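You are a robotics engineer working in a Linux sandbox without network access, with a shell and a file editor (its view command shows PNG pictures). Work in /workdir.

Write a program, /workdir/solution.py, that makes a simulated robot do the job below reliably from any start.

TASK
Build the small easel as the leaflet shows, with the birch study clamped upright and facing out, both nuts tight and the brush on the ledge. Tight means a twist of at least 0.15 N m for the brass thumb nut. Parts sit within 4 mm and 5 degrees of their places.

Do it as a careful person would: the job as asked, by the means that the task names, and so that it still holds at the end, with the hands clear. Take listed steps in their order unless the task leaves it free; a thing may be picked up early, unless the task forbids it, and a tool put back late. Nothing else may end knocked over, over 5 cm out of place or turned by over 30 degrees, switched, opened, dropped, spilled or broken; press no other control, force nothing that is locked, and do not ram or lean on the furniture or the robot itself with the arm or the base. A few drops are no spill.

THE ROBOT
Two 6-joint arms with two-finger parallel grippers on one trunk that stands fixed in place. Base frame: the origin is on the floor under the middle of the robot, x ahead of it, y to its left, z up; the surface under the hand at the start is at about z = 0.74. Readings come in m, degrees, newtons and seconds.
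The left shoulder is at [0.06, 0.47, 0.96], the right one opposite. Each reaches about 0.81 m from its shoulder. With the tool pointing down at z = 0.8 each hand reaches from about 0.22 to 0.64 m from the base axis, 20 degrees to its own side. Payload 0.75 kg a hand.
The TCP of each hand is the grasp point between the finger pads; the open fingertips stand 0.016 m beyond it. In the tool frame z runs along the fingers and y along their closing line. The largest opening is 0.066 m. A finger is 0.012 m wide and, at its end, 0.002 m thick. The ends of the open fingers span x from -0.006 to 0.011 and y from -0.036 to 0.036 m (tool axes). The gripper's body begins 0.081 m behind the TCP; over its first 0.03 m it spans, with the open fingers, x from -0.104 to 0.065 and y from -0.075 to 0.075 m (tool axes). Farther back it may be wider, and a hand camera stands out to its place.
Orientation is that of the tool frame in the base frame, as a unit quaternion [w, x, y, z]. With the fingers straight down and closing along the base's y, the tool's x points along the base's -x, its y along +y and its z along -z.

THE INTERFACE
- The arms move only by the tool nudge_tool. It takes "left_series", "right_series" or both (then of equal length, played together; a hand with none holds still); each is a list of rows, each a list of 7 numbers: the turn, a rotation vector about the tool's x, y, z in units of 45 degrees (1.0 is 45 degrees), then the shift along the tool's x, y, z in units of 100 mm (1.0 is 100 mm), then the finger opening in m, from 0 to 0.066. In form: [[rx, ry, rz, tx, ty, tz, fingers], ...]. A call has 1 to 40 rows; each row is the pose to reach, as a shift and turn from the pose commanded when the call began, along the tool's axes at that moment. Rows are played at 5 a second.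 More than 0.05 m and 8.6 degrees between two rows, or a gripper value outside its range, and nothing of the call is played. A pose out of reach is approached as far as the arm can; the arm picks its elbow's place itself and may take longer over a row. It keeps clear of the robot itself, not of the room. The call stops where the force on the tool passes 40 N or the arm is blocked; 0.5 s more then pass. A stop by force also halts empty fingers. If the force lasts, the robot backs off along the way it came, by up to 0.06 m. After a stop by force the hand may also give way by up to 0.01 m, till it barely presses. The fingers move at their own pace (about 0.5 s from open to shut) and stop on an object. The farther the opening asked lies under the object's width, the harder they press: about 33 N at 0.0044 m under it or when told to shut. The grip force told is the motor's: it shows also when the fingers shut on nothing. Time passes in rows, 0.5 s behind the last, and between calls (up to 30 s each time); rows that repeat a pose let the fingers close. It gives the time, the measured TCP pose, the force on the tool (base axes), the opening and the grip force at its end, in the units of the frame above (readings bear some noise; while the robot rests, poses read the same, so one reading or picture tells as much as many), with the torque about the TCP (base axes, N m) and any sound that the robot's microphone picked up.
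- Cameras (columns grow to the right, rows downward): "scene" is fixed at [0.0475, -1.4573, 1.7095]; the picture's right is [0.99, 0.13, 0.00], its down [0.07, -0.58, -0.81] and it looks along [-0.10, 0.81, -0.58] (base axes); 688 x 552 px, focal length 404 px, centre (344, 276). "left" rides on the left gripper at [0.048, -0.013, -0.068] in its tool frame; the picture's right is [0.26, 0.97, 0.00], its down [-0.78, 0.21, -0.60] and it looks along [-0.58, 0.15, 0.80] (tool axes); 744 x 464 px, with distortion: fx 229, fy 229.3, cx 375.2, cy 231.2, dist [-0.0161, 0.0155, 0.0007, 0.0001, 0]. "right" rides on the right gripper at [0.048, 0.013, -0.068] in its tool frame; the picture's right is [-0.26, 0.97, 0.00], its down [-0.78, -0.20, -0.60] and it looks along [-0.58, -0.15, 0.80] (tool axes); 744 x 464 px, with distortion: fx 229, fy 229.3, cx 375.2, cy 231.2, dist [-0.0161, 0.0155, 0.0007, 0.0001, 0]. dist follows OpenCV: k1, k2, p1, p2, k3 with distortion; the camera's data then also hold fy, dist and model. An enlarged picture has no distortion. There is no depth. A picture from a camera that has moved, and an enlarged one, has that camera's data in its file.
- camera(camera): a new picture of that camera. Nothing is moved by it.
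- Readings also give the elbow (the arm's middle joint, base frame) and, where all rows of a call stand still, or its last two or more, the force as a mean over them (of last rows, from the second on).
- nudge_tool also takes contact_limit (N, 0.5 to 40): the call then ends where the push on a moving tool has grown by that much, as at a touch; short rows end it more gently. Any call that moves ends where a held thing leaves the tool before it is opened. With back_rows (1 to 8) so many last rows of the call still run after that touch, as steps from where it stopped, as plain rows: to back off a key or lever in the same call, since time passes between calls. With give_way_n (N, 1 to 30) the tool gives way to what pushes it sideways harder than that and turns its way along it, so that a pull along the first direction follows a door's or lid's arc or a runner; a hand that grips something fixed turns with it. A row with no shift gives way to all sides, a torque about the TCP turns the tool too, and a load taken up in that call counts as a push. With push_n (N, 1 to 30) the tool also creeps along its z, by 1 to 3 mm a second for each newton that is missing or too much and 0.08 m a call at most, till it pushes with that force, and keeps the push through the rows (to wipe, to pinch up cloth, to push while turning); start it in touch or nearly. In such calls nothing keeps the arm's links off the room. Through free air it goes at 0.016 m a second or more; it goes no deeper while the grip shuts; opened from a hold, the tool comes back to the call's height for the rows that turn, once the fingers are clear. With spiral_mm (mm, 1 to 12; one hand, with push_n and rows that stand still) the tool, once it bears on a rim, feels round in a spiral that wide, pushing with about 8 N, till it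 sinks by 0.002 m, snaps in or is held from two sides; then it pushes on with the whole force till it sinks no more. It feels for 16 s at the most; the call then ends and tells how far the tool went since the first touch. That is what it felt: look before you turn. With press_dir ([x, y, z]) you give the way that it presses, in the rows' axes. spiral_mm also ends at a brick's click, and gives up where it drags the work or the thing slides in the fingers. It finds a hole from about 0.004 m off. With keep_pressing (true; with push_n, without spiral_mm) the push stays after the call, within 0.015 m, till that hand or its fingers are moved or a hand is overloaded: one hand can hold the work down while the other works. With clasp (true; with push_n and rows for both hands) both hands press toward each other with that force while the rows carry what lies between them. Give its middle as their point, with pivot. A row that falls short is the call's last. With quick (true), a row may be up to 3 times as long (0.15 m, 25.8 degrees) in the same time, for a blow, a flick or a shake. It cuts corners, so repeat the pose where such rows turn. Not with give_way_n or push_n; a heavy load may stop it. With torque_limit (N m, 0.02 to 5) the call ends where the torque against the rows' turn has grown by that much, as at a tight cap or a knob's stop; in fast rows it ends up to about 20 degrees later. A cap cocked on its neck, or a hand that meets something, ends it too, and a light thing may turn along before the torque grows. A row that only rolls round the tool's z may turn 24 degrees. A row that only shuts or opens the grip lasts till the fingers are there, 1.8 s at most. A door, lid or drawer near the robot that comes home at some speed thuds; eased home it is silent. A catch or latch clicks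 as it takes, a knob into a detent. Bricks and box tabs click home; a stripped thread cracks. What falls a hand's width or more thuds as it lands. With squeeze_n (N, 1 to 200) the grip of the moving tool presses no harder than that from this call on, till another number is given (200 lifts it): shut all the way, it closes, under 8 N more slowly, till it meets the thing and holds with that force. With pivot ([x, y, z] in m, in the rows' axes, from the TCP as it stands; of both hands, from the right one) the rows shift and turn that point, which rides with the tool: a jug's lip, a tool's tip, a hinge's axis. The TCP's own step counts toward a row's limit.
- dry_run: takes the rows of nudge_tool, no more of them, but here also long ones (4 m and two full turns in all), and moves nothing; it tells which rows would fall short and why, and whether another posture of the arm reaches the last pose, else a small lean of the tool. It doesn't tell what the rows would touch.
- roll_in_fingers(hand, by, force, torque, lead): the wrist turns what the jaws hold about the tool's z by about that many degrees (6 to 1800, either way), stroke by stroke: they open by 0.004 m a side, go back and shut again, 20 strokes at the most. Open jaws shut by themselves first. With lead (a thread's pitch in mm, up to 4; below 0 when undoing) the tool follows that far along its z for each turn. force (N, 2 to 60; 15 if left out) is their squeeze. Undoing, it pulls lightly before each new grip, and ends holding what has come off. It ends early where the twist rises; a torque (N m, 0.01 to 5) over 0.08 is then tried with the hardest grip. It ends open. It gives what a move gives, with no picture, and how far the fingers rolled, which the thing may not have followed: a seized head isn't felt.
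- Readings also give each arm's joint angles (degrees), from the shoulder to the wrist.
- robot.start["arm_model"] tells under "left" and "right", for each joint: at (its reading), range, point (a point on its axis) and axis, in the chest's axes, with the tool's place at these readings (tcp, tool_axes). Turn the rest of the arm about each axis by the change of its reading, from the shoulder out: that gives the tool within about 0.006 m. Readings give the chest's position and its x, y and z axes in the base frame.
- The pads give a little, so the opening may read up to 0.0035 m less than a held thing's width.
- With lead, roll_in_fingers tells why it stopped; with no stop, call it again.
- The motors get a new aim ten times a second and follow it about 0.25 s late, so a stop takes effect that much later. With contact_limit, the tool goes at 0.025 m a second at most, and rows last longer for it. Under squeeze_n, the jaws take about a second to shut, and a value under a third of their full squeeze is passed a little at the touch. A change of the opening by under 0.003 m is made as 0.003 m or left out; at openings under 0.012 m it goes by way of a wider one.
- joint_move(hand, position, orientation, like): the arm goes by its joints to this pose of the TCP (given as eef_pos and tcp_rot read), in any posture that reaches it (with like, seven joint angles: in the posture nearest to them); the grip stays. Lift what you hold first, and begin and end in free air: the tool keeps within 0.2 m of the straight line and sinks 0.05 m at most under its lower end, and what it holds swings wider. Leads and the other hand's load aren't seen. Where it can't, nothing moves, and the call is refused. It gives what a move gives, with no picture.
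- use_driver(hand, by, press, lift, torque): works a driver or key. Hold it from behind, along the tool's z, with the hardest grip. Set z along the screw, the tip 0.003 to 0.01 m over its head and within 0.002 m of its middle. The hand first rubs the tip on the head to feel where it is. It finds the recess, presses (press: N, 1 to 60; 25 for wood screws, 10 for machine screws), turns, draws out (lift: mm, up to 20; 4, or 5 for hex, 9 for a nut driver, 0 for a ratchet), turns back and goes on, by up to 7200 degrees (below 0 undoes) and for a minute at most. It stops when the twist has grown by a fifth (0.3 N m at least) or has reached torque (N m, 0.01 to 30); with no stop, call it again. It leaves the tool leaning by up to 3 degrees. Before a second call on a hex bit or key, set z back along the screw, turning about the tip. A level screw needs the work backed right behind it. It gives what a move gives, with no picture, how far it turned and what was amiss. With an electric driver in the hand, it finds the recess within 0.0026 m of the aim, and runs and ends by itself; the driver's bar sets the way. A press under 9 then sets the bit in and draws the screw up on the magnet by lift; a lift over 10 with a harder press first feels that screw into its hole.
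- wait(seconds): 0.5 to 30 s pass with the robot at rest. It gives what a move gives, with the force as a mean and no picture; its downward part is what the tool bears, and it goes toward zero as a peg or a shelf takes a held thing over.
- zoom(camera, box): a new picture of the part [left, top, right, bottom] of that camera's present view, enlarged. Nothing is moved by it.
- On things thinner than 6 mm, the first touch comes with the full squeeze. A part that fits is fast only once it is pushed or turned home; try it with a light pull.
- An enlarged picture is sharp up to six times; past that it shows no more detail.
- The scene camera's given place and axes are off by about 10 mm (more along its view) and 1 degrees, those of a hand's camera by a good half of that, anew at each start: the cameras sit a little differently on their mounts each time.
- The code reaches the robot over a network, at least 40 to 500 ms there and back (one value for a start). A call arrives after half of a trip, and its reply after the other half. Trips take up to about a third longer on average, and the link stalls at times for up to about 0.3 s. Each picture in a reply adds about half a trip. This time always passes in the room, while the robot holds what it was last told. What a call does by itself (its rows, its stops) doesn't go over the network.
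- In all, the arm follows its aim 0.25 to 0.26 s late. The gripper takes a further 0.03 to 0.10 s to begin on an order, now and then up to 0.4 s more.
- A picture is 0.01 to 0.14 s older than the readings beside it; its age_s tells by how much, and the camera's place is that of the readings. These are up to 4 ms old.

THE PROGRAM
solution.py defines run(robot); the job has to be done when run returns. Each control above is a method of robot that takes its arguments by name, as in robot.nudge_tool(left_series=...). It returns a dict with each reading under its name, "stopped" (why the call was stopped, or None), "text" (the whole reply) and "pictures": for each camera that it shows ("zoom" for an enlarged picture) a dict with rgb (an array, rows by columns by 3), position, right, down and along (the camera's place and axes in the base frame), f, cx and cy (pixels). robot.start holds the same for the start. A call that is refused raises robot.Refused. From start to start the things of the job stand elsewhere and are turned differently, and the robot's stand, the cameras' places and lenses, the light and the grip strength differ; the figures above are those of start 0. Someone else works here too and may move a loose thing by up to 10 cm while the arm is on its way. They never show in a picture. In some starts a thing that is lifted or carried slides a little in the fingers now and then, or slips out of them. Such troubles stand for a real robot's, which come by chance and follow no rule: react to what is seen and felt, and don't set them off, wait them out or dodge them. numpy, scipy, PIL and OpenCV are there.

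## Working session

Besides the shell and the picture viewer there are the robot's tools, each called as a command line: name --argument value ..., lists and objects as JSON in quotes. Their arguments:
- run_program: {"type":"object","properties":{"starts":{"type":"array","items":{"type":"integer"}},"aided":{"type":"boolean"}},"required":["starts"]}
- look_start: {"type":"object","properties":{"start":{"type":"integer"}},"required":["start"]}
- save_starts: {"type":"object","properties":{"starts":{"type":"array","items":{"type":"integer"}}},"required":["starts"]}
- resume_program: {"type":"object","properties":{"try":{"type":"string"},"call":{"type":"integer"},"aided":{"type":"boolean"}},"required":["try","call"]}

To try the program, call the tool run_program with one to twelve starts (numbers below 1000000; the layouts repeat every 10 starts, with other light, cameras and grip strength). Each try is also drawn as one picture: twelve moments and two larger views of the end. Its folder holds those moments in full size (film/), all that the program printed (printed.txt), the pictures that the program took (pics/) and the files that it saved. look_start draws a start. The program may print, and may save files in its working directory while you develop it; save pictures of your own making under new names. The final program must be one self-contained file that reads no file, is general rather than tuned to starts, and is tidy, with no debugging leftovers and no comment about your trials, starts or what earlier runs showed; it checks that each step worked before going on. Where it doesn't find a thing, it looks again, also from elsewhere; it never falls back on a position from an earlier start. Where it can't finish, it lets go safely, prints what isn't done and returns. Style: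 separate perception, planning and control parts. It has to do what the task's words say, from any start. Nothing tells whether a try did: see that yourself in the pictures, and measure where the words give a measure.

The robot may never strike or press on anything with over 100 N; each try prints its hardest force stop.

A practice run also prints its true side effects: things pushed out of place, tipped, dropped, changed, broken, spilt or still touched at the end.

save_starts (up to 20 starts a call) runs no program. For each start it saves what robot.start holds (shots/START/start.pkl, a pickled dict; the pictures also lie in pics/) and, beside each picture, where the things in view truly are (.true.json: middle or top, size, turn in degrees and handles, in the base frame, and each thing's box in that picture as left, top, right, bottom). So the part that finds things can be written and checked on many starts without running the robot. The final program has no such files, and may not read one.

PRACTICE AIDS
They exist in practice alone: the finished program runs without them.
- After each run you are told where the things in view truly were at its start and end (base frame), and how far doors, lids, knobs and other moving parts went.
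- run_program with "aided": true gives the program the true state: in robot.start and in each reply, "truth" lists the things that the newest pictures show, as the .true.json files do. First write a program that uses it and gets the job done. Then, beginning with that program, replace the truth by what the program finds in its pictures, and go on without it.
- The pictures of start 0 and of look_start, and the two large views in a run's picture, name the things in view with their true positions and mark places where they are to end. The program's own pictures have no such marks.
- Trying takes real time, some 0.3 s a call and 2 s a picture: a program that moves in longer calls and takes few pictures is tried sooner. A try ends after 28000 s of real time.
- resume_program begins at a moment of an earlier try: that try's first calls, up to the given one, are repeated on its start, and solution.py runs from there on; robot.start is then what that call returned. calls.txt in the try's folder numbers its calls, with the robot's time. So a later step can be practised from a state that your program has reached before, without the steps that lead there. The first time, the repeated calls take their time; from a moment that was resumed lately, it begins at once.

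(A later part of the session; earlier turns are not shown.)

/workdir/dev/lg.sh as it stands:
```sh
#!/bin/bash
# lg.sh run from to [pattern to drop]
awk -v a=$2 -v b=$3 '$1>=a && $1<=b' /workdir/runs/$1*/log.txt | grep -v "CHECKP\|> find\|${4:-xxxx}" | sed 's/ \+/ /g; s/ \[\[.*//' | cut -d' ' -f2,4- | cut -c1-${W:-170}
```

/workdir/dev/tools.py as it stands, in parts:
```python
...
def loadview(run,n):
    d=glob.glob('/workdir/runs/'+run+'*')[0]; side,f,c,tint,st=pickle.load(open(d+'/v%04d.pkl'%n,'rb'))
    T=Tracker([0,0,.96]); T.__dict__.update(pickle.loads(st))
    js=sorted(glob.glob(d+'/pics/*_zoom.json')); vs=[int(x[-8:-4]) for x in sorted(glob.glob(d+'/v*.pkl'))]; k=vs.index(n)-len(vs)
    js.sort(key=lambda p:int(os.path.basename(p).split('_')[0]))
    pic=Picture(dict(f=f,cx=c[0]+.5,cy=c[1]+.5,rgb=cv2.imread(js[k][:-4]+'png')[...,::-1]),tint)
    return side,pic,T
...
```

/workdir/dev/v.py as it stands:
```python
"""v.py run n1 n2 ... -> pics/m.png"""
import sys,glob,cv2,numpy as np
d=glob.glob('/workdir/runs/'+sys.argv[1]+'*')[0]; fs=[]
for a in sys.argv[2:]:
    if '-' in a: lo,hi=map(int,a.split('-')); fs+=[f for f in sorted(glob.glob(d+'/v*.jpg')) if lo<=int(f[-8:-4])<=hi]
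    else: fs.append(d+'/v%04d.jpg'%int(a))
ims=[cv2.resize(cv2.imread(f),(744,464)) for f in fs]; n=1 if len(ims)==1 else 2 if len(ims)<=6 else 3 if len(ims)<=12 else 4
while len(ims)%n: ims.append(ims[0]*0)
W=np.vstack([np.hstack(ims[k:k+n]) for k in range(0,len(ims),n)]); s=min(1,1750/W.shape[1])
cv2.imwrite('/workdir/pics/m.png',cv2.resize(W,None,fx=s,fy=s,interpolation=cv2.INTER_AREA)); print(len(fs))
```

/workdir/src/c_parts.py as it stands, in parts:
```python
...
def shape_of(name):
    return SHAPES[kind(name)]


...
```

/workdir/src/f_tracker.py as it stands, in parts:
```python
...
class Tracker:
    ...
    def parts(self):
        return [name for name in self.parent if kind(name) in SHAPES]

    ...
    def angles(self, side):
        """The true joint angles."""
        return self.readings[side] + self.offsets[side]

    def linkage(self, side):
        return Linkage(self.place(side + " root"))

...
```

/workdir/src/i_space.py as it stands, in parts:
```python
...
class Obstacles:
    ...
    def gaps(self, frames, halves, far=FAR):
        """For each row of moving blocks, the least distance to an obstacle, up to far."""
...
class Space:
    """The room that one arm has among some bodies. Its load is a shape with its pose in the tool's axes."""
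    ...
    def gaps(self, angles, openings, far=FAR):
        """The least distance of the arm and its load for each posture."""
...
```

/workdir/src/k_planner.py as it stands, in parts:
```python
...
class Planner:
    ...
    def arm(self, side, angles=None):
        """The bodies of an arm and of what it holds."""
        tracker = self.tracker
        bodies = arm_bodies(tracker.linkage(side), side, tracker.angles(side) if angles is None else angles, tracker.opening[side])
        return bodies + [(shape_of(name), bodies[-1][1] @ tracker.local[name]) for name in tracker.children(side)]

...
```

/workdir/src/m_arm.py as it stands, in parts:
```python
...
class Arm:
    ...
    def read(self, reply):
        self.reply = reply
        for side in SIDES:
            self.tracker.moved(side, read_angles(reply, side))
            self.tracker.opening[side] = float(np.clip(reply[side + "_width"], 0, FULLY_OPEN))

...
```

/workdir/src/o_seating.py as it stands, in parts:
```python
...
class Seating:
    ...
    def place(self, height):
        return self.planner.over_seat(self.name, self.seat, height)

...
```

```bash
cd /workdir && W=190 dev/lg.sh 032_start54 973 1052 "grip\| = " | head -130
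```

```text
973 see 973 right base 0.96/52 study 0.95/371
973 STEP 17
973 PLAN brush [right,pinch[ 0. 0. -1.5] z[ 0. -0. -1.] y[-1. -0. 0.],seat 0.4] [ 58. 47. 65. -31. 55. -17.]
973 > reach_for right brush pinch[ 0. 0. -1.5] z[ 0. -0. -1.] y[-1. -0. 0.]
973 > park left
974 move left 433mm err [ 0.7 -0.3 -0.4] 0.3deg F [ 3. -0.2 0.5] w 36.7
976 move right 151mm err [-0.4 0.3 0.1] 0.1deg F [-3. -4. 1.2] w 19.0
977 see 977 right base 0.59/56/s0.12 brush 0.99/113
978 move right 29mm err [0.1 0.9 0.4] 0.1deg F [-3. -6.2 1.2] w 19.0
979 see 979 right base 0.68/51 brush 0.97/105
980 move right 20mm err [-0.2 1.4 -0.1] 0.2deg F [-3.9 -5.4 1. ] w 19.0
982 move right 55mm err [-0.6 1.1 1.1] 0.3deg F [ 0.6 0.7 -1.8] w 9.9
983 see 983 right base 0.71/70 brush 0.82/107
983 PLAN brush [right,pinch[ 0. 1.3 -2.8] z[-0. 0. -1.] y[-1. -0. -0.],seat 0.7] [ 52. 53. 53. -27. 56. -26.]
984 move right 158mm err [-17.4 12.4 -4. ] 1.6deg F [-9.9 -6.8 -0.3] w 9.9
984 > watch left [ 0.5 -0. 0.8] [brush,ledge]
985 move left 446mm err [ 0.4 1.1 -1.5] 0.4deg F [-0.1 5.3 -0.1] w 36.7
986 see 986 right BAD-ledge 0.31/200/s0.05 brush 0.81/86
987 see 987 left BAD-base 0.29/241/s0.10 BAD-ledge 0.34/581/s0.13 brush 0.61/58/s0.15
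987 * brush offs [-21.5 11.1 43.8 -14.7 11.3 40.8] turn [2.7 1.2 1.4] doubt 1.01 pinch [-0.2 2.4 -2.6] z [ 0.1 -1. -57.3]
987 > line_up 0.0290
988 move right 29mm err [-20.1 18.4 7.5] 2.1deg F [-11.9 -6.2 5.5] w 9.9
989 move right 28mm err [-20.8 18.4 3.1] 1.9deg F [-7.5 4. 8.7] w 9.9
990 see 990 right base 0.83/52 BAD-ledge 0.37/238/s0.15 brush 0.89/91
991 see 991 left BAD-base 0.31/326/s0.12 BAD-ledge 0.36/912/s0.11 brush 0.56/51
991 * brush offs [-21.4 16.3 28.9 -13.1 16.6 28.4] turn [2.4 0.2 2.5] doubt 7.08 pinch [-0.1 2.4 -2.7] z [ 0.1 -1. -57.3]
991 > watch left [ 0.5 -0. 0.8] [brush,ledge]
993 move left 241mm err [ 0.3 -0.3 0.7] 0.4deg F [-2.6 2.3 0.8] w 36.7
994 move right 24mm err [-16.9 16.3 1.7] 2.1deg F [-8.1 -2.1 1.2] w 9.9
995 move right 24mm err [-16.9 16.2 1.6] 1.8deg F [-9.8 -2.5 1.4] w 9.9
996 see 996 right base 0.77/51 BAD-ledge 0.24/228/s0.04 brush 0.85/91
997 see 997 left BAD-base 0.31/255/s0.00 BAD-ledge 0.26/425/s0.03 BAD-brush 0.48/61/s0.02
997 * brush offs [-21. 15.9 27.2 -16.8 15.9 26.7] turn [1.3 0.3 1.2] doubt 7.08 pinch [-0.1 2.4 -2.7] z [ 0.1 -1. -57.3]
997 > watch left [ 0.5 -0. 0.8] [brush,ledge]
998 move left 43mm err [-0.6 0.1 -0.2] 0.1deg F [ 3.6 -2.3 -1.2] w 36.7
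999 move right 24mm err [-18. 16.1 -0.5] 2.1deg F [-3. 4.6 3.5] w 9.9
1779 right 24mm err [-17.8 16. -1.1] 2.1deg F [-9.8 -4.1 1.3] w 9.9
1779 1001 right base 0.65/50 BAD-ledge 0.20/217/s0.06 brush 0.85/91
1779 1002 left BAD-base 0.38/100/s0.01 BAD-ledge 0.32/380 brush 0.79/13
1779 brush offs [-22.8 15.5 23.6 -18. 15.6 24.6] turn [1. 0.4 1.7] doubt 7.07 pinch [-0.1 2.5 -2.8] z [ 0.1 -1. -57.3]
1779 watch left [ 0.5 -0. 0.8] [brush,ledge]
1790 left 184mm err [-0.8 -0.7 -0.4] 0.3deg F [ 0.8 -0.2 1.1] w 36.7
1792 right 24mm err [-18.5 15.7 -0.5] 1.9deg F [-2.2 5.5 -2.4] w 9.9
1794 right 24mm err [-18. 15. -0.4] 2.1deg F [-8.5 -1.9 3.2] w 9.9
1794 1007 right base 0.81/51 BAD-ledge 0.27/222/s0.13 brush 0.88/91
1794 1008 left BAD-base 0.35/421/s0.01 BAD-ledge 0.47/1020/s0.08 BAD-brush 0.36/57/s0.23
1794 brush offs [-22.3 14.5 24.3 -17.5 14.5 25.7] turn [0.8 0.5 1.9] doubt 7.07 pinch [-0.1 2.5 -2.8] z [ 0.1 -0.9 -57.3]
1794 watch left [ 0.5 -0. 0.8] [brush,ledge]
1806 left 171mm err [-0. 0.6 -1. ] 0.2deg F [-4.6 -0.3 0.6] w 36.7
1808 right 23mm err [-16.2 15. 2.2] 1.6deg F [-2.7 4.2 0.5] w 9.9
1809 right 22mm err [-14.6 14.1 1.3] 2.0deg F [-3.3 3.6 4.8] w 9.9
1809 1013 right BAD-base 0.41/38 BAD-ledge 0.49/199/s0.14 brush 0.84/91
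1809 1014 left BAD-base 0.38/77/s0.03 BAD-ledge 0.37/426/s0.00 BAD-brush 0.26/33/s0.13
1809 brush offs [-18. 13.8 27.2 -13. 13.8 27.7] turn [1.1 0.2 1.7] doubt 7.07 pinch [-0.1 2.5 -2.8] z [ 0.1 -0.9 -57.3]
1809 watch left [ 0.5 -0. 0.8] [brush,ledge]
1819 left 68mm err [0.3 0.2 0.5] 0.2deg F [ 4.2 -0.4 -1.9] w 36.7
1820 right 20mm err [-14.4 13.5 -0.4] 1.5deg F [-5.1 3.1 5.1] w 9.9
1822 right 20mm err [-14.9 13.2 -0.4] 1.9deg F [ 1.1 11.1 -0.6] w 9.9
1822 1018 right BAD-ledge 0.47/199/s0.24 brush 0.85/90
1822 1019 left BAD-base 0.35/235/s0.11 BAD-ledge 0.38/423/s0.11 BAD-brush 0.41/24/s0.18
1822 brush offs [-18.3 12.9 25.5 -13.9 12.9 26. ] turn [1. 0.3 1.5] doubt 7.07 pinch [-0.1 2.5 -2.9] z [ 0.1 -0.9 -57.3]
1822 watch left [ 0.5 -0. 0.8] [brush,ledge]
1831 left 178mm err [-0.7 -0.8 -0.1] 0.2deg F [-0.3 3.4 1.7] w 36.7
1832 right 19mm err [-14.1 12.3 0.8] 1.2deg F [-6.8 -0.4 3.3] w 9.9
1834 right 19mm err [-14.1 12.2 0.8] 1.5deg F [-10. -5.1 1.7] w 9.9
1834 1023 right BAD-base 0.55/50 BAD-ledge 0.51/195/s0.23 brush 0.84/90
1834 1024 left BAD-base 0.43/324/s0.14 BAD-ledge 0.45/1017/s0.04 BAD-brush 0.52/42
1834 brush offs [-16.9 11.8 26.8 -13.3 11.9 27.2] turn [0.8 0.3 1.2] doubt 7.08 pinch [-0.1 2.6 -2.9] z [ 0.1 -0.8 -57.3]
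1834 watch left [ 0.5 -0. 0.8] [brush,ledge]
1844 left 186mm err [-0.1 -0.7 0.2] 0.2deg F [-6.2 2.8 -2.7] w 36.7
1844 the brush cannot be lined up
1845 1027 left BAD-base 0.13/52/s0.03
1845 1028 right BAD-base 0.54/71
1845 visit base
1845 watch left [ 0.6 -0. 0.8] [base]
1859 left 197mm err [ 0.2 -0.1 -0.4] 0.2deg F [ 0.7 -0.3 1.5] w 36.7
1859 1031 left base 0.90/336
1859 brush [right,pinch[-0.1 2.5 -2.9] z[ 0. -0. -1.] y[-1. 0. -0.],seat 0.8] [ 56. 53. 54. -30. 60. -19.]
1862 right 29mm err [ 1.2 -0.1 1.1] 0.3deg F [ 4.7 7.7 -1.1] w 9.9
1862 watch left [ 0.5 -0. 0.8] [brush,ledge]
1865 left 172mm err [0.9 0.3 0.3] 0.4deg F [ 6.3 -2.6 0.4] w 36.7
1865 1034 right ledge 0.76/293/s0.05 brush 0.86/89
1865 1035 left base 0.87/235/s0.14 ledge 0.75/436 brush 0.92/52
1865 brush offs [ 1.4 -0.5 51.1 1.7 -0.5 51.5] turn [-0. -0.2 0.2] doubt 0.44 pinch [ 0. 2.8 -3.3] z [ 0. -0.8 -57.3]
1865 line_up 0.0290
1867 right 23mm err [ 2.6 -1.5 -0.9] 0.3deg F [-0.9 -0.2 0.2] w 9.9
1868 right 3mm err [-1. 0.1 0.7] 0.1deg F [ 4.1 6.8 -0.3] w 9.9
1869 right 1mm err [ 2.1 -1.5 -0.5] 0.1deg F [-3.7 -6.4 0.5] w 9.9
1870 right 3mm err [0. 0.5 2. ] 0.4deg F [ 5.7 7.5 -1.6] w 9.9
1870 1040 right ledge 0.57/255 brush 0.86/90
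1870 1041 left base 0.99/218 ledge 0.71/392 brush 0.86/73
1870 brush offs [ 0.7 0.7 31.8 0.6 0.7 31.4] turn [ 0.1 -0.4 -0.1] doubt 0.33 pinch [-0.1 3. -3.5] z [ 0. -1. -57.3]
1870 lower 0.0130
1873 right 20mm contact err [ 1.8 -1.6 -0.5] 0.4deg F [-0.3 0.4 1.3] w 9.9
1873 1043 right ledge 0.78/167 brush 0.87/91
1873 1044 left base 0.98/239 ledge 0.73/517 brush 0.88/68
1873 brush offs [ 2.4 -1.3 12.5 1.9 -1.3 13.3] turn [-0.4 -0.3 0.1] doubt 0.37 pinch [-0.1 2.9 -3.5] z [ 0.1 -0.9 -57.3]
1873 let_go right
1878 right 50mm contact err [0.5 0.5 1.8] 0.4deg F [ 5.3 6.7 -1.8] w 17.7
1878 1048 left base 0.99/125 brush 0.65/163
1878 1049 right BAD-brush 0.55/128
1878 18
1878 park left
1884 left 342mm err [ 0.2 -0. -0.1] 0.2deg F [ 2. -0.8 -0.2] w 36.7
1884 park right
1889 right 480mm err [ 0.6 -0.8 -0. ] 0.2deg F [3.6 0. 1.2] w 17.7
1889 park left
1890 left 0mm err [-0.4 0.2 -0.2] 0.4deg F [ 0.7 0.6 -1.3] w 36.7
1890 base room [529.5 -16.7 773.7] -2.1
1890 board room [490.1 -19.2 759.5] 0.1
1890 ledge base [493.5 -15.4 807. ] -2.3
1890 upright 1 base [525.8 53.6 877.5] -1.5
1890 upright 2 base [520.8 -86.7 877.3] -1.7
1890 clamp base [536.2 -17.1 933.6] 177.5
1890 nut 1 base [550.4 52.5 987.5] 88.5
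1890 nut 2 base [544.7 -86.7 987.6] -134.7
1890 mast base [525.9 -17.2 886.7] -0.9
1890 rail base [544.7 -17.6 971.6] -2.9
1890 study base [507.4 -13.7 871.3] -2.2
1890 brush base [478.4 -16.8 818.8] -2.5
```

```bash
cd /workdir && python dev/v.py 032_start54 983 986 987 991 1008 1035 && sed -n '980,992p' runs/032_start54/calls.txt | cut -c1-260
```

```text
6
980 1737.9 s nudge_tool
981 1739.2 s nudge_tool
982 1741.3 s nudge_tool
983 1741.4 s zoom
984 1744.8 s nudge_tool
985 1750.5 s nudge_tool
986 1750.6 s zoom
987 1751.0 s zoom
988 1753.2 s nudge_tool
989 1754.9 s nudge_tool
990 1755.1 s zoom
991 1755.6 s zoom
992 1766.3 s nudge_tool
```

View /workdir/pics/m.png

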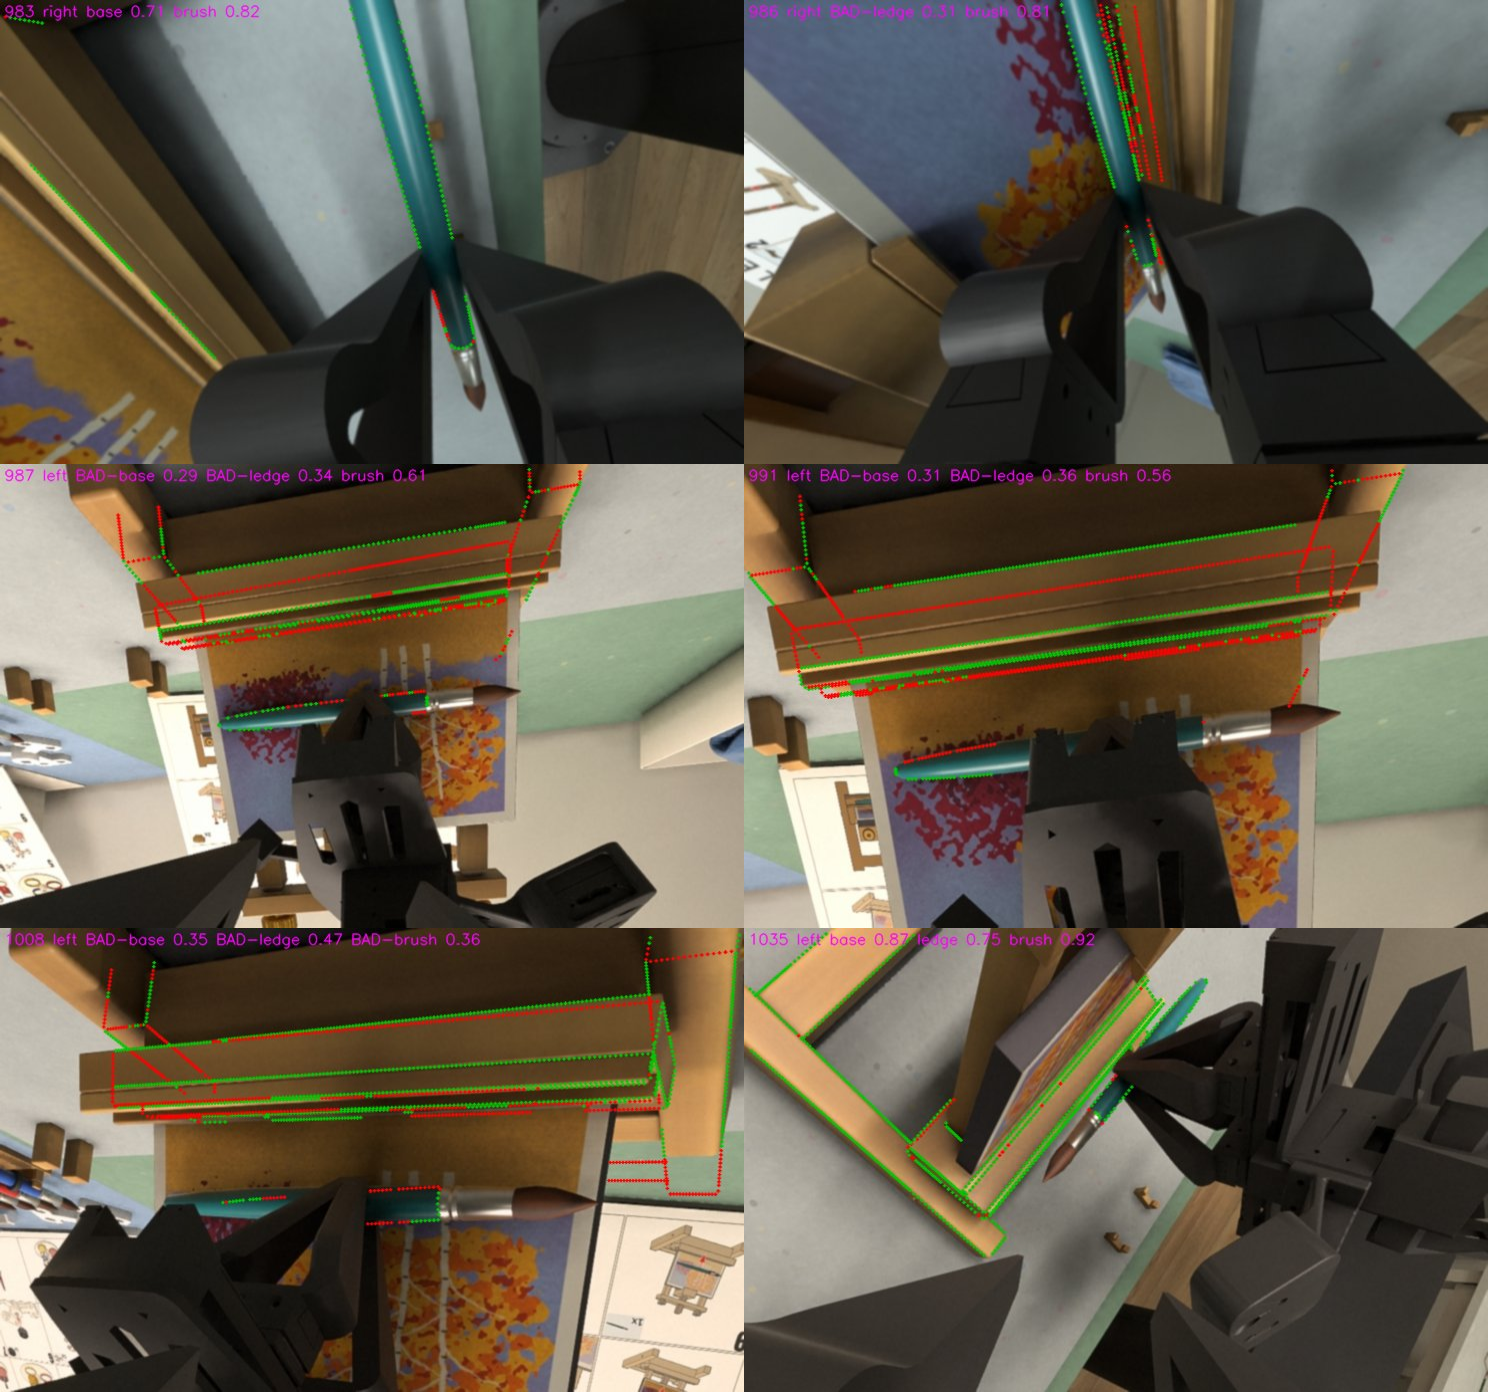

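```bash
cd /workdir && cat src/m_*.py; sed -n '966,985p;1024,1036p' runs/032_start54/calls.txt | tr '\n' ';'; ls runs/032_start54/ck09* runs/032_start54/ck10*; ls runs/032_start54/film
```

```text
# ============================================================================
# CONTROL 1: bringing a soft arm to where it is wanted
# ============================================================================

JOINT_SIGNS = {"left": np.array([-1, 1, 1, -1, 1, -1]), "right": np.ones(6)}
STIFFNESS = np.array([2, 4.2, 3.9, 1.4, 2, 0.2])
FAST, SLOW, CREEP = 0.033, 0.012, 0.004


class Trouble(Exception):
    """A step did not work."""


class Missing(Trouble):
    """A search of the whole board did not show a part."""


class Lag:
    """By how much each joint's command must lead its reading: the joint sags under the arm's
    weight, and friction holds it back. Three gains of each joint are learnt as the arm moves."""

    SAG = np.array([0, 0.152, 0.14, 0.75, 0.42, 0])
    PLAY, PLAY_UNDER_LOAD = np.array([0.3, 0.2, 0.15, 0.12, 0.07, 0.27]), np.array([0, 0.065, 0.075, 0.08, 0, 0])
    NOISE = np.array([0.06, 0.13, 0.22, 0.17, 0.16, 0.2])
    USUAL, DOUBT = np.array([0.0, 1.0, 1.0]), np.array([0.05, 0.1, 0.2])

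    def __init__(self):
        self.gains = np.tile(self.USUAL, (6, 1))
        self.covariance = np.tile(np.diag(self.DOUBT) ** 2, (6, 1, 1))

    def terms(self, weight, direction):
        return np.c_[np.ones(6), -self.SAG * weight, direction * (self.PLAY + self.PLAY_UNDER_LOAD * np.abs(weight))]

    def expected(self, weight, direction):
        return (self.terms(weight, direction) * self.gains).sum(axis=1)

    def learn(self, weight, direction, lag, way):
        """Takes the lag that was left at the end of a free move, over which the joints went some way."""
        terms = self.terms(weight, direction)
        miss = np.clip(lag - self.expected(weight, direction), -2 * self.NOISE, 2 * self.NOISE)
        for k in np.flatnonzero(np.abs(way) > 0.2):
            covariance = self.covariance[k] + np.diag(0.1 * self.DOUBT) ** 2
            gain = covariance @ terms[k] / (terms[k] @ covariance @ terms[k] + self.NOISE[k] ** 2)
            self.gains[k] = np.clip(self.gains[k] + gain * miss[k], self.USUAL - 3 * self.DOUBT, self.USUAL + 3 * self.DOUBT)
            self.covariance[k] = covariance - np.outer(gain, terms[k] @ covariance)


def read_pose(reply, side):
    return pose(Rotation.from_quat(np.roll(reply[side + "_tcp_rot"], -1)).as_matrix(), reply[side + "_eef_pos"])


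def nominal_linkage(chest, side):
    return Linkage(shift(*np.round(chest, 3)) @ SHOULDERS[side])


def read_angles(reply, side):
    """The joint readings, made finer by the reading of the TCP."""
    linkage = nominal_linkage(reply["chest position"], side)
    angles = np.array(reply[side + "_joint angles"])[[0, 1, 3, 4, 5, 6]] * JOINT_SIGNS[side]
    slope, miss = linkage.jacobian(angles), to_twist(inv(linkage.tool(angles)) @ read_pose(reply, side))
    weighted = slope.T @ np.linalg.inv(spread(0.06, 0.05))
    return angles + np.degrees(np.linalg.solve(weighted @ slope + np.eye(6) / np.radians(0.04) ** 2, weighted @ miss))


def paced(path, pace):
    """Postures along a path, one for each row. They begin gently, keep to the pace and end slowly."""
    tools, steps = ARM.tool(path), np.abs(np.diff(path, axis=0))
    lengths = np.array([max(far, turned * FAST / 6.6) for far, turned in map(apart, tools, tools[1:])])
    along = np.r_[0, np.cumsum(np.maximum(lengths, steps.max(axis=1) * FAST / 10) + 1e-9)]
    fine = np.linspace(0, along[-1], 400)
    speed = np.interp(fine, along, np.broadcast_to(pace, len(path)))
    speed = np.minimum.reduce([speed, 0.005 + 0.8 * fine, 0.0015 + 0.65 * (along[-1] - fine)])
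    rows = np.r_[0, np.cumsum(np.diff(fine) / speed[1:])]
    marks = np.interp(np.linspace(0, rows[-1], 1 + int(np.ceil(rows[-1])))[1:], rows, fine)
    return np.array([np.interp(marks, along, joint) for joint in path.T]).T


class Arm:
    """Poses and postures given to an arm are true ones, as the tracker knows them."""

    def __init__(self, robot, tracker, side):
        self.robot, self.tracker, self.side, self.lag, self.partner = robot, tracker, side, Lag(), None
        self.nominal, self.direction, self.fingers = nominal_linkage(robot.start["chest position"], side), np.zeros(6), FULLY_OPEN
        self.read(robot.start)
        self.command = read_pose(robot.start, side)

    def read(self, reply):
        self.reply = reply
        for side in SIDES:
            self.tracker.moved(side, read_angles(reply, side))
            self.tracker.opening[side] = float(np.clip(reply[side + "_width"], 0, FULLY_OPEN))

    def tool(self):
        return self.tracker.place(self.side)

    def solve(self, tools):
        return self.tracker.linkage(self.side).solve(tools @ inv(self.tracker.local[self.side]))

    def weight(self, angles):
        name = self.tracker.held(self.side)
        if name is None or kind(name) not in FITTINGS_OF:
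            return ARM.weight(angles)
        return ARM.weight(angles, FITTINGS_OF[kind(name)].mass, middle_of(name, self.tracker.local[name]))

    def anchor(self):
        """Sets the commanded pose afresh, to where the arm bears on nothing, so that it is known exactly."""
        angles, self.direction = self.tracker.readings[self.side], np.zeros(6)
        self.command = self.nominal.tool(angles + self.lag.expected(self.weight(angles), self.direction))
        turned = np.roll(Rotation.from_matrix(self.command[:3, :3]).as_quat(), 1)
        with contextlib.suppress(self.robot.Refused):
            self.read(self.robot.joint_move(hand=self.side, position=self.command[:3, 3].tolist(), orientation=turned.tolist(),
                                            like=list(self.reply[self.side + "_joint angles"])))

    def resume(self):
        """The robot has changed the commands of both arms by itself."""
        self.anchor()
        self.partner.anchor()

    def play(self, commands, **options):
        """Sends commanded poses as rows. Tells whether all of them were played."""
        rows = [self.command]
        for command in commands:
            far, turned = apart(rows[-1], command)
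            count = int(np.ceil(max(far / 0.047, turned / 8.2, 0.5)))
            rows += [blend(rows[-1], command, (k + 1) / count) for k in range(count)]
        for start in range(1, len(rows), 40):
            steps = inv(self.command) @ np.array(rows[start:start + 40])
            series = [np.r_[turn_of(step) / 45, step[:3, 3] * 10, self.fingers].tolist() for step in steps]
            self.read(self.robot.nudge_tool(**{self.side + "_series": series}, **options))
            self.command = self.command @ steps[-1]
            if self.reply["stopped"] or "out of reach" in self.reply["text"]:
                self.resume()
                return False
        return True

    def give(self, angles, force):
        """By how much the joints give way when the tool pushes with a force (room axes)."""
        return (force @ ARM.tool(angles)[:3, :3]) @ ARM.jacobian(angles)[:3] / STIFFNESS

    def follow(self, path, pace, free=True, force=np.zeros(3), **options):
        """Moves along postures, leading each joint by its lag. Unless free, the tool may touch something or push with a force."""
        start = mark = self.tracker.readings[self.side]
        aims = []
        for wanted in paced(path - self.tracker.offsets[self.side], pace):
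            moving = np.abs(wanted - mark) > 0.02
            self.direction, mark = np.where(moving, np.sign(wanted - mark), self.direction), np.where(moving, wanted, mark)
            aims.append(wanted + self.lag.expected(self.weight(wanted), self.direction) + self.give(wanted, force))
        done = self.play(self.nominal.tool(np.array(aims)), **options)
        if done and free:
            self.lag.learn(self.weight(wanted), self.direction, aims[-1] - self.tracker.readings[self.side], wanted - start)
        return done

    def line(self, target, pace=SLOW, free=True, **options):
        """Moves the tool straight to a pose."""
        far, turned = apart(self.tool(), target)
        shares = np.linspace(0, 1, 2 + int(max(far / 0.008, turned / 3)))
        path = self.solve(np.array([blend(self.tool(), target, share) for share in shares]))
        path[0] = self.tracker.angles(self.side)
        if not np.isfinite(path).all():
            raise Trouble(f"the {self.side} arm cannot reach that far")
        return self.follow(path, pace, free, **options)

    def settle(self, target, tolerance, points=(PINCH,), loose=np.zeros(3)):
        """Moves to a pose in free air, and corrects till some points of the tool are within tolerance of theirs.
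        Along the loose direction they may be four times as far off. Gives how far off they are."""
        for attempt in range(5):
            misses = apply(target, points) - apply(self.tool(), points)
            miss = np.linalg.norm(misses - 0.75 * np.outer(misses @ loose, loose), axis=1).max()
            if miss < tolerance or attempt == 4 or (attempt == 2 and miss > 0.006):
                return miss
            if not self.line(target):
                raise Trouble(f"the {self.side} arm was stopped")

    def relax(self):
        """Lets the command follow the arm, so that it presses on nothing."""
        angles, self.direction = self.tracker.readings[self.side], np.zeros(6)
        self.play([self.nominal.tool(angles + self.lag.expected(self.weight(angles), self.direction))])

    def holds(self):
        """Waits for the fingers, and tells whether they are shut on something."""
        self.read(self.robot.wait(seconds=0.6))
        return self.fingers == 0 and self.tracker.opening[self.side] > 0.003

    def grip(self, opening):
        """Opens the fingers so far, or shuts them. Gives the opening that they then have."""
        before, self.fingers = self.fingers, float(np.clip(opening, 0, FULLY_OPEN))
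        if self.fingers != before:
            self.play([self.command] * 2)
        return self.tracker.opening[self.side]


966 1712.2 s zoom;967 1713.2 s nudge_tool;968 1714.5 s nudge_tool;969 1716.5 s nudge_tool;970 1716.7 s zoom;971 1717.0 s zoom;972 1723.2 s nudge_tool;973 1723.4 s zoom;974 1728.9 s nudge_tool;975 1730.2 s nudge_tool;976 1734.1 s nudge_tool;977 1734.2 s zoom;978 1736.1 s nudge_tool;979 1736.2 s zoom;980 1737.9 s nudge_tool;981 1739.2 s nudge_tool;982 1741.3 s nudge_tool;983 1741.4 s zoom;984 1744.8 s nudge_tool;985 1750.5 s nudge_tool;1024 1834.3 s zoom;1025 1843.8 s nudge_tool;1026 1845.1 s wait;1027 1845.3 s zoom;1028 1845.6 s zoom;1029 1854.7 s nudge_tool;1030 1859.0 s nudge_tool;1031 1859.1 s zoom;1032 1861.5 s nudge_tool;1033 1865.0 s nudge_tool;1034 1865.2 s zoom;1035 1865.5 s zoom;1036 1867.3 s nudge_tool;runs/032_start54/ck0930.pkl
runs/032_start54/ck0971.pkl
runs/032_start54/ck0973.pkl
runs/032_start54/ck0983.pkl
runs/032_start54/ck1031.pkl
runs/032_start54/ck1049.pkl
runs/032_start54/ck1052.pkl
00_0s.png
01_77s.png
02_112s.png
03_187s.png
04_299s.png
05_417s.png
06_658s.png
07_853s.png
08_1058s.png
09_1318s.png
10_1541s.png
11_1890s.png
```

```bash
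cd /workdir && cat dev/env.py | head -40; grep -n "^def " dev/tools.py; cat src/i_*.py
```

```text
import pickle,time,json,sys,glob,os
for f in sorted(glob.glob('/workdir/src/*.py')): exec(compile(open(f).read(),f,'exec'))
exec(open('/workdir/dev/tools.py').read())
3:def overlay(pic,items,name=None):
11:def sheet(ims,fn,n=3,scale=1):
17:def campose(p):
19:def drawblocks(im,pic,poses,halves,col=(255,255,0)):
26:def logpics(run,tag): return [e for e in pickle.load(open(f'/workdir/runs/{run}/log.pkl','rb')) if e[0]=='pic' and e[2] in tag]
27:def loadview(run,n):
34:def offline_eyes(T,pic):
36:def loadck(run,n):
# ============================================================================
# PLANNING 1: keeping clear of things. A body is a shape with its pose.
# ============================================================================

PATH_GAP, WORK_GAP, FAR = 0.014, 0.0015, 0.045
LEVERS = np.array([0.6, 0.6, 0.45, 0.2, 0.25, 0.15]) * np.pi / 180
ROBOT_AND_TABLE = solid_boxes(
    ((-400, 200), span(620), (-260, -120)), ((-100, 50), span(80), (-120, 1100)), ((200, 1500), span(1500), (-320, -220)),
    *(((-40, 150), span(90, y), (-120, -75)) for y in (470, -470)))
BEYOND_BOARD = solid_boxes(
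    ((230, 600), span(900), (-11, 110)), ((280, 600), span(900), (100, 300)),
    *((span(250), span(300, y), (-11, 55)) for y in (730, -730)))


def separation(frames, halves, other_frames, other_halves):
    """For pairs of boxes a lower bound of their distance; below zero where they overlap."""
    back = np.swapaxes(frames[..., :3, :3], -1, -2)
    turned = back @ other_frames[..., :3, :3]
    offset = (back @ (other_frames[..., :3, 3:] - frames[..., :3, 3:]))
    size, mine, theirs = np.abs(turned), halves[..., :, None], other_halves[..., None, :]
    own_faces = np.abs(offset) - mine - (size * theirs).sum(axis=-1, keepdims=True)
    other_faces = np.abs((turned * offset).sum(axis=-2, keepdims=True)) - theirs - (size * mine).sum(axis=-2, keepdims=True)
    a, b = [1, 2, 0], [2, 0, 1]
    edges = np.abs(offset[..., b, :] * turned[..., a, :] - offset[..., a, :] * turned[..., b, :])
    edges -= mine[..., a, :] * size[..., b, :] + mine[..., b, :] * size[..., a, :]
    edges -= theirs[..., a] * size[..., b] + theirs[..., b] * size[..., a]
    edges = np.where(size < 0.999, edges / np.sqrt(np.maximum(1 - size ** 2, 1e-4)), -1)
    return np.maximum.reduce([part.max(axis=(-1, -2)) for part in (own_faces, other_faces, edges)])


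class Obstacles:
    """The blocks of some bodies that stand still."""

    def __init__(self, bodies):
        self.frames = np.concatenate([place @ shape.frames for shape, place in bodies])
        self.halves = np.concatenate([shape.halves for shape, _ in bodies])
        self.low, self.high = self.bounds(self.frames, self.halves)

    @staticmethod
    def bounds(frames, halves):
        extent = (np.abs(frames[..., :3, :3]) * halves[..., None, :]).sum(axis=-1)
        return frames[..., :3, 3] - extent, frames[..., :3, 3] + extent

    def gaps(self, frames, halves, far=FAR):
        """For each row of moving blocks, the least distance to an obstacle, up to far."""
        low, high = self.bounds(frames, halves)
        low, high, result = low - far, high + far, np.full(len(frames), far)
        row, fixed = np.nonzero(np.all((low.min(axis=1)[:, None] < self.high) & (high.max(axis=1)[:, None] > self.low), axis=-1))
        pair, block = np.nonzero(np.all((low[row] < self.high[fixed, None]) & (high[row] > self.low[fixed, None]), axis=-1))
        row, fixed = row[pair], fixed[pair]
        np.minimum.at(result, row, separation(frames[row, block], halves[block], self.frames[fixed], self.halves[fixed]))
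        return result

    def gaps_of(self, shape, places, far=FAR):
        return self.gaps(places[:, None] @ shape.frames, shape.halves, far)

    def hand_gaps(self, side, tools, openings, far=FAR):
        """The least distance of a hand for each of its poses."""
        hand, fingers = HANDS[side], finger_blocks(0)
        slid = np.tile(fingers.frames, (len(tools), 1, 1, 1))
        slid[..., 1, 3] += np.sign(fingers.frames[:, 1, 3]) * np.reshape(openings, (-1, 1)) / 2
        frames = np.concatenate([tools[:, None] @ hand.frames, tools[:, None] @ slid], axis=1)
        return self.gaps(frames, np.vstack([hand.halves + 0.003, fingers.halves]), far)


def arm_bodies(linkage, side, angles, opening):
    frames = linkage.frames(angles)
    return [(LINKS[1], frames[1]), (LINKS[2], frames[2]), (HANDS[side], frames[6]), (finger_blocks(round(1000 * opening)), frames[6])]


class Space:
    """The room that one arm has among some bodies. Its load is a shape with its pose in the tool's axes."""

    def __init__(self, linkage, side, bodies, load=None):
        self.linkage, self.side, self.load, self.obstacles = linkage, side, load, Obstacles(bodies)

    def gaps(self, angles, openings, far=FAR):
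        """The least distance of the arm and its load for each posture."""
        openings, result = np.broadcast_to(openings, len(angles)), [np.zeros(0)]
        for start in range(0, len(angles), 200):
            frames, around = self.linkage.frames(angles[start:start + 200]), self.obstacles
            links = np.concatenate([frames[:, k, None] @ shape.frames for k, shape in LINKS.items()], axis=1)
            sizes = np.vstack([shape.halves for shape in LINKS.values()])
            gaps = [around.hand_gaps(self.side, frames[:, 6], openings[start:start + 200], far), around.gaps(links, sizes + 0.008, far)]
            outer, outer_sizes = HANDS[self.side].frames[-1:], HANDS[self.side].halves[-1:]
            if self.load:
                shape, place = self.load
                gaps.append(around.gaps_of(shape, frames[:, 6] @ place, far))
                outer, outer_sizes = np.vstack([outer, place @ shape.frames]), np.vstack([outer_sizes, shape.halves + 0.012])
            own = separation((frames[:, 6, None] @ outer)[:, :, None], outer_sizes[:, None], links[:, None], sizes[None])
            result.append(np.minimum.reduce(gaps + [own.min(axis=(1, 2)) + 0.008]))
        return np.concatenate(result)

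    def cost_along(self, lines, openings, gap, most=3000):
        """The cost of moving the tool along each line of poses: infinite where it cannot, or not with such a gap."""
        angles = self.linkage.solve(lines)
        cost = strain(angles).max(axis=1)
        cost[np.nan_to_num(np.abs(np.diff(angles, axis=1))).max(axis=(1, 2)) > 25] = np.inf
        cost[np.argsort(cost)[most:]] = np.inf
        least, openings = np.full(len(lines), 0.01), np.broadcast_to(openings, len(lines))
        for k in range(lines.shape[1]):
            alive = np.flatnonzero(np.isfinite(cost) & (least > gap))
            least[alive] = np.minimum(least[alive], self.gaps(angles[alive, k], openings[alive], 0.01))
        return np.where(least > gap, cost + 0.002 / np.maximum(least, WORK_GAP) + 800 * np.maximum(WORK_GAP - least, 0) - 0.2, np.inf)

    def route(self, start, goal, opening, rng):
        """Closely spaced postures from start to goal with their gaps, or None."""
        ends = np.array([start, goal])
        end_gaps = self.gaps(ends, opening)

        def needed(gap, angles):
            """Near a tight end less of a gap will do."""
            return np.minimum((end_gaps - 0.0015 + 0.1 * np.maximum(np.abs(angles[:, None] - ends) @ LEVERS - 0.04, 0)).min(axis=1), gap)

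        def leg(gap, a, b):
            path = np.linspace(a, b, 2 + int(np.abs(b - a) @ LEVERS / 0.014))
            gaps = self.gaps(path, opening)
            return path, gaps, gaps - needed(gap, path)

        legs = self.search(ends, functools.partial(leg, PATH_GAP))
        for width, gap in zip((0.6, 1, 1.5, 1, 2.2), PATH_GAP * np.array([1, 1, 1, 0.6, 0.6])):
            if legs:
                break
            nodes = start + (goal - start) * np.clip(rng.uniform(-0.4, 1.4, (170, 1)), 0, 1)
            nodes += rng.normal((0, -8, 0, 0, 0, 0), (10, 12, 14, 20, 18, 20), (170, 6)) * width * rng.uniform(0.2, 1, (170, 1))
            nodes = np.vstack([np.clip(nodes, LOWEST, HIGHEST), self.retreats(ends, rng)])
            legs = self.search(np.vstack([ends, nodes[self.gaps(nodes, opening) > 1.3 * needed(gap, nodes)]]), functools.partial(leg, gap))
        return legs and tuple(np.concatenate(part) for part in zip(*legs))[:2]

    def retreats(self, ends, rng, count=70):
        """Postures in which the tool has risen or drawn back from one of the ends, without turning."""
        tools = self.linkage.tool(ends)[rng.integers(0, 2, count)]
        ways = np.where(rng.random((count, 1)) < 0.5, EZ, -tools[:, :3, 2]) + rng.normal(size=(count, 3)) * rng.choice((0, 0.5, 1.5), (count, 1))
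        tools[:, :3, 3] += unit(ways) * rng.uniform(0.02, 0.14, (count, 1))
        angles = self.linkage.solve(tools)
        return angles[np.isfinite(angles).all(axis=1)]

    @staticmethod
    def search(nodes, leg):
        """A short chain of free legs from the first node to the second, or None. Legs near a spot that was blocked grow dearer."""
        points, tried = nodes * LEVERS, {}
        squares = ((points[:, None] - points) ** 2).sum(axis=-1) + 1e-9
        lengths = np.sqrt(squares) + 0.3 * squares + 0.02
        while len(tried) < 100:
            before, chain = dijkstra(lengths, indices=1, return_predecessors=True)[1], [0]
            while chain[-1] > 1 or len(chain) == 1:
                chain.append(before[chain[-1]])
            if chain[-1] < 0:
                break
            pairs = list(zip(chain, chain[1:]))
            for a, b in pairs:
                path, _, spare = tried[a, b] = tried.get((a, b)) or leg(nodes[a], nodes[b])
                if spare.min() < 0:
                    near = ((points - path[spare.argmin()] * LEVERS) ** 2).sum(axis=1)
                    along = np.clip((squares + near[:, None] - near) / (2 * squares), 0, 1)
                    passing = (1 - along) * near[:, None] + along * near - along * (1 - along) * squares
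                    lengths += (lengths > 0) * 0.15 * np.exp(-passing / 0.04 ** 2)
                    lengths[a, b] = lengths[b, a] = 0
                    break
            else:
                return [tried[pair] for pair in pairs]
        return None
```

```bash
cd /workdir && sed -n 27,60p dev/tools.py; grep -n "HANDS\b.*=\|LINKS *=" -A9 src/c_*.py src/d_*.py | cut -c1-220 | head -60
cat > dev/t50.py <<'E'
exec(open('/workdir/dev/env.py').read())
np.set_printoptions(precision=1,suppress=True,linewidth=200)
for n in (983,986,987,991,1008,1024,1031,1034,1043):
    try: v=loadview('032_start54',n)
    except Exception as e: print(n,e); continue
    T=[x for x in v if isinstance(x,Tracker)][0]
    P=Planner(T)
    print(n,'base',T.place('base')[:3,3]*1e3,'tool',T.place('right')[:3,3]*1e3,'z',T.place('right')[:3,2]*57,'x',T.place('right')[:3,0]*57,T.angles('right'))
    out=[]
    for name in T.parts():
        if name in('brush','board'): continue
        g=Space(T.linkage('right'),'right',[(shape_of(name),T.place(name))]).gaps(T.angles('right')[None],0.01,0.06)[0]
        out.append('%s %.0f'%(name,g*1e3))
    print('   ',out, 'left arm',Space(T.linkage('right'),'right',P.arm('left')).gaps(T.angles('right')[None],0.01,0.2)*1e3)
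E
python dev/t50.py
```

```text
def loadview(run,n):
    d=glob.glob('/workdir/runs/'+run+'*')[0]; side,f,c,tint,st=pickle.load(open(d+'/v%04d.pkl'%n,'rb'))
    T=Tracker([0,0,.96]); T.__dict__.update(pickle.loads(st))
    js=sorted(glob.glob(d+'/pics/*_zoom.json')); vs=[int(x[-8:-4]) for x in sorted(glob.glob(d+'/v*.pkl'))]; k=vs.index(n)-len(vs)
    js.sort(key=lambda p:int(os.path.basename(p).split('_')[0]))
    pic=Picture(dict(f=f,cx=c[0]+.5,cy=c[1]+.5,rgb=cv2.imread(js[k][:-4]+'png')[...,::-1]),tint)
    return side,pic,T
def offline_eyes(T,pic):
    E=Eyes.__new__(Eyes); E.tracker=T; E.tint={s:pic.tint.copy() for s in SIDES}; E.picture=lambda *a,**k:pic; return E
def loadck(run,n):
    d=pickle.load(open(glob.glob('/workdir/runs/'+run+'*')[0]+'/ck%04d.pkl'%n,'rb')); T=Tracker([0,0,.96]); T.__dict__.update(d['T']); return T
src/c_parts.py:180:HANDS = {side: hand_shape(side) for side in SIDES}
src/c_parts.py:181:LINKS = {1: solid_boxes(((-30, 30), span(45), (0, 320)), ((0, 90), span(50), (270, 335))),
src/c_parts.py-182-         2: solid_boxes((span(32), span(40), (-20, 300)))}
src/c_parts.py-183-
src/c_parts.py-184-
983 base [545.1 -18.6 750.9] tool [344.5 -12.4 832. ] z [ -1.   -0.7 -57. ] x [  0.5 -57.    0.7] [ 58.3  45.2  63.2   0.1  72.3 -32.2]
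    ['base 60', 'ledge 60', 'upright 1 60', 'upright 2 60', 'clamp 60', 'nut 1 60', 'nut 2 60', 'mast 60', 'rail 60', 'study 60'] left arm [68.5]
986 base [562.3 -23.4 750.9] tool [478.7  -6.7 876.1] z [ 26.8   1.6 -50.3] x [  1.6 -57.   -1. ] [ 54.9  48.4  53.1 -25.   62.2 -27.7]
    ['base 60', 'ledge 41', 'upright 1 53', 'upright 2 58', 'clamp 40', 'nut 1 56', 'nut 2 60', 'mast 51', 'rail 51', 'study 39'] left arm [24.2]
987 base [562.3 -23.4 750.9] tool [478.7  -6.7 876.1] z [ 26.8   1.6 -50.3] x [  1.6 -57.   -1. ] [ 54.9  48.4  53.1 -25.   62.2 -27.7]
    ['base 60', 'ledge 41', 'upright 1 53', 'upright 2 58', 'clamp 40', 'nut 1 56', 'nut 2 60', 'mast 51', 'rail 51', 'study 39'] left arm [24.2]
991 base [558.  -23.4 750.9] tool [478.5   0.9 861.6] z [ 27.6   0.5 -49.9] x [  0.8 -57.   -0.1] [ 55.8  51.5  50.2 -26.8  63.  -25.7]
    ['base 59', 'ledge 26', 'upright 1 46', 'upright 2 60', 'clamp 35', 'nut 1 60', 'nut 2 60', 'mast 45', 'rail 46', 'study 32'] left arm [16.8]
1008 base [559.1 -23.4 750.9] tool [477.9  -0.7 857.9] z [ 27.4  -1.  -50. ] x [ -0.4 -57.    0.9] [ 56.   52.7  48.5 -27.2  64.9 -25.1]
    ['base 57', 'ledge 24', 'upright 1 46', 'upright 2 60', 'clamp 35', 'nut 1 60', 'nut 2 60', 'mast 45', 'rail 47', 'study 33'] left arm [25.9]
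1024 base [559.1 -23.4 750.9] tool [482.2  -3.5 859.2] z [ 27.5  -0.9 -49.9] x [ -0.9 -57.    0.5] [ 55.5  52.4  48.8 -27.2  64.4 -24.8]
    ['base 56', 'ledge 23', 'upright 1 42', 'upright 2 56', 'clamp 32', 'nut 1 58', 'nut 2 60', 'mast 41', 'rail 44', 'study 29'] left arm [12.5]
1031 base [559.1 -23.4 750.9] tool [483.3  -3.3 859.1] z [ 27.6  -0.9 -49.9] x [ -0.9 -57.    0.6] [ 55.5  52.7  48.4 -27.3  64.6 -24.9]
    ['base 55', 'ledge 23', 'upright 1 41', 'upright 2 57', 'clamp 31', 'nut 1 57', 'nut 2 60', 'mast 40', 'rail 43', 'study 28'] left arm [78.6]
1034 base [530.  -16.3 750.9] tool [464.   -8.2 880.9] z [ 27.8  -2.  -49.7] x [ -2.5 -56.9   0.9] [ 57.1  48.   53.3 -28.4  66.  -21.7]
    ['base 60', 'ledge 39', 'upright 1 43', 'upright 2 45', 'clamp 32', 'nut 1 41', 'nut 2 60', 'mast 35', 'rail 39', 'study 23'] left arm [34.3]
1043 base [529.7 -16.6 750.8] tool [472.3  -9.6 840. ] z [ 27.9  -2.3 -49.6] x [ -2.6 -56.9   1.2] [ 56.4  51.8  54.1 -29.7  62.  -19.8]
    ['base 29', 'ledge 1', 'upright 1 30', 'upright 2 41', 'clamp 9', 'nut 1 50', 'nut 2 60', 'mast 18', 'rail 34', 'study 6'] left arm [42.3]
```

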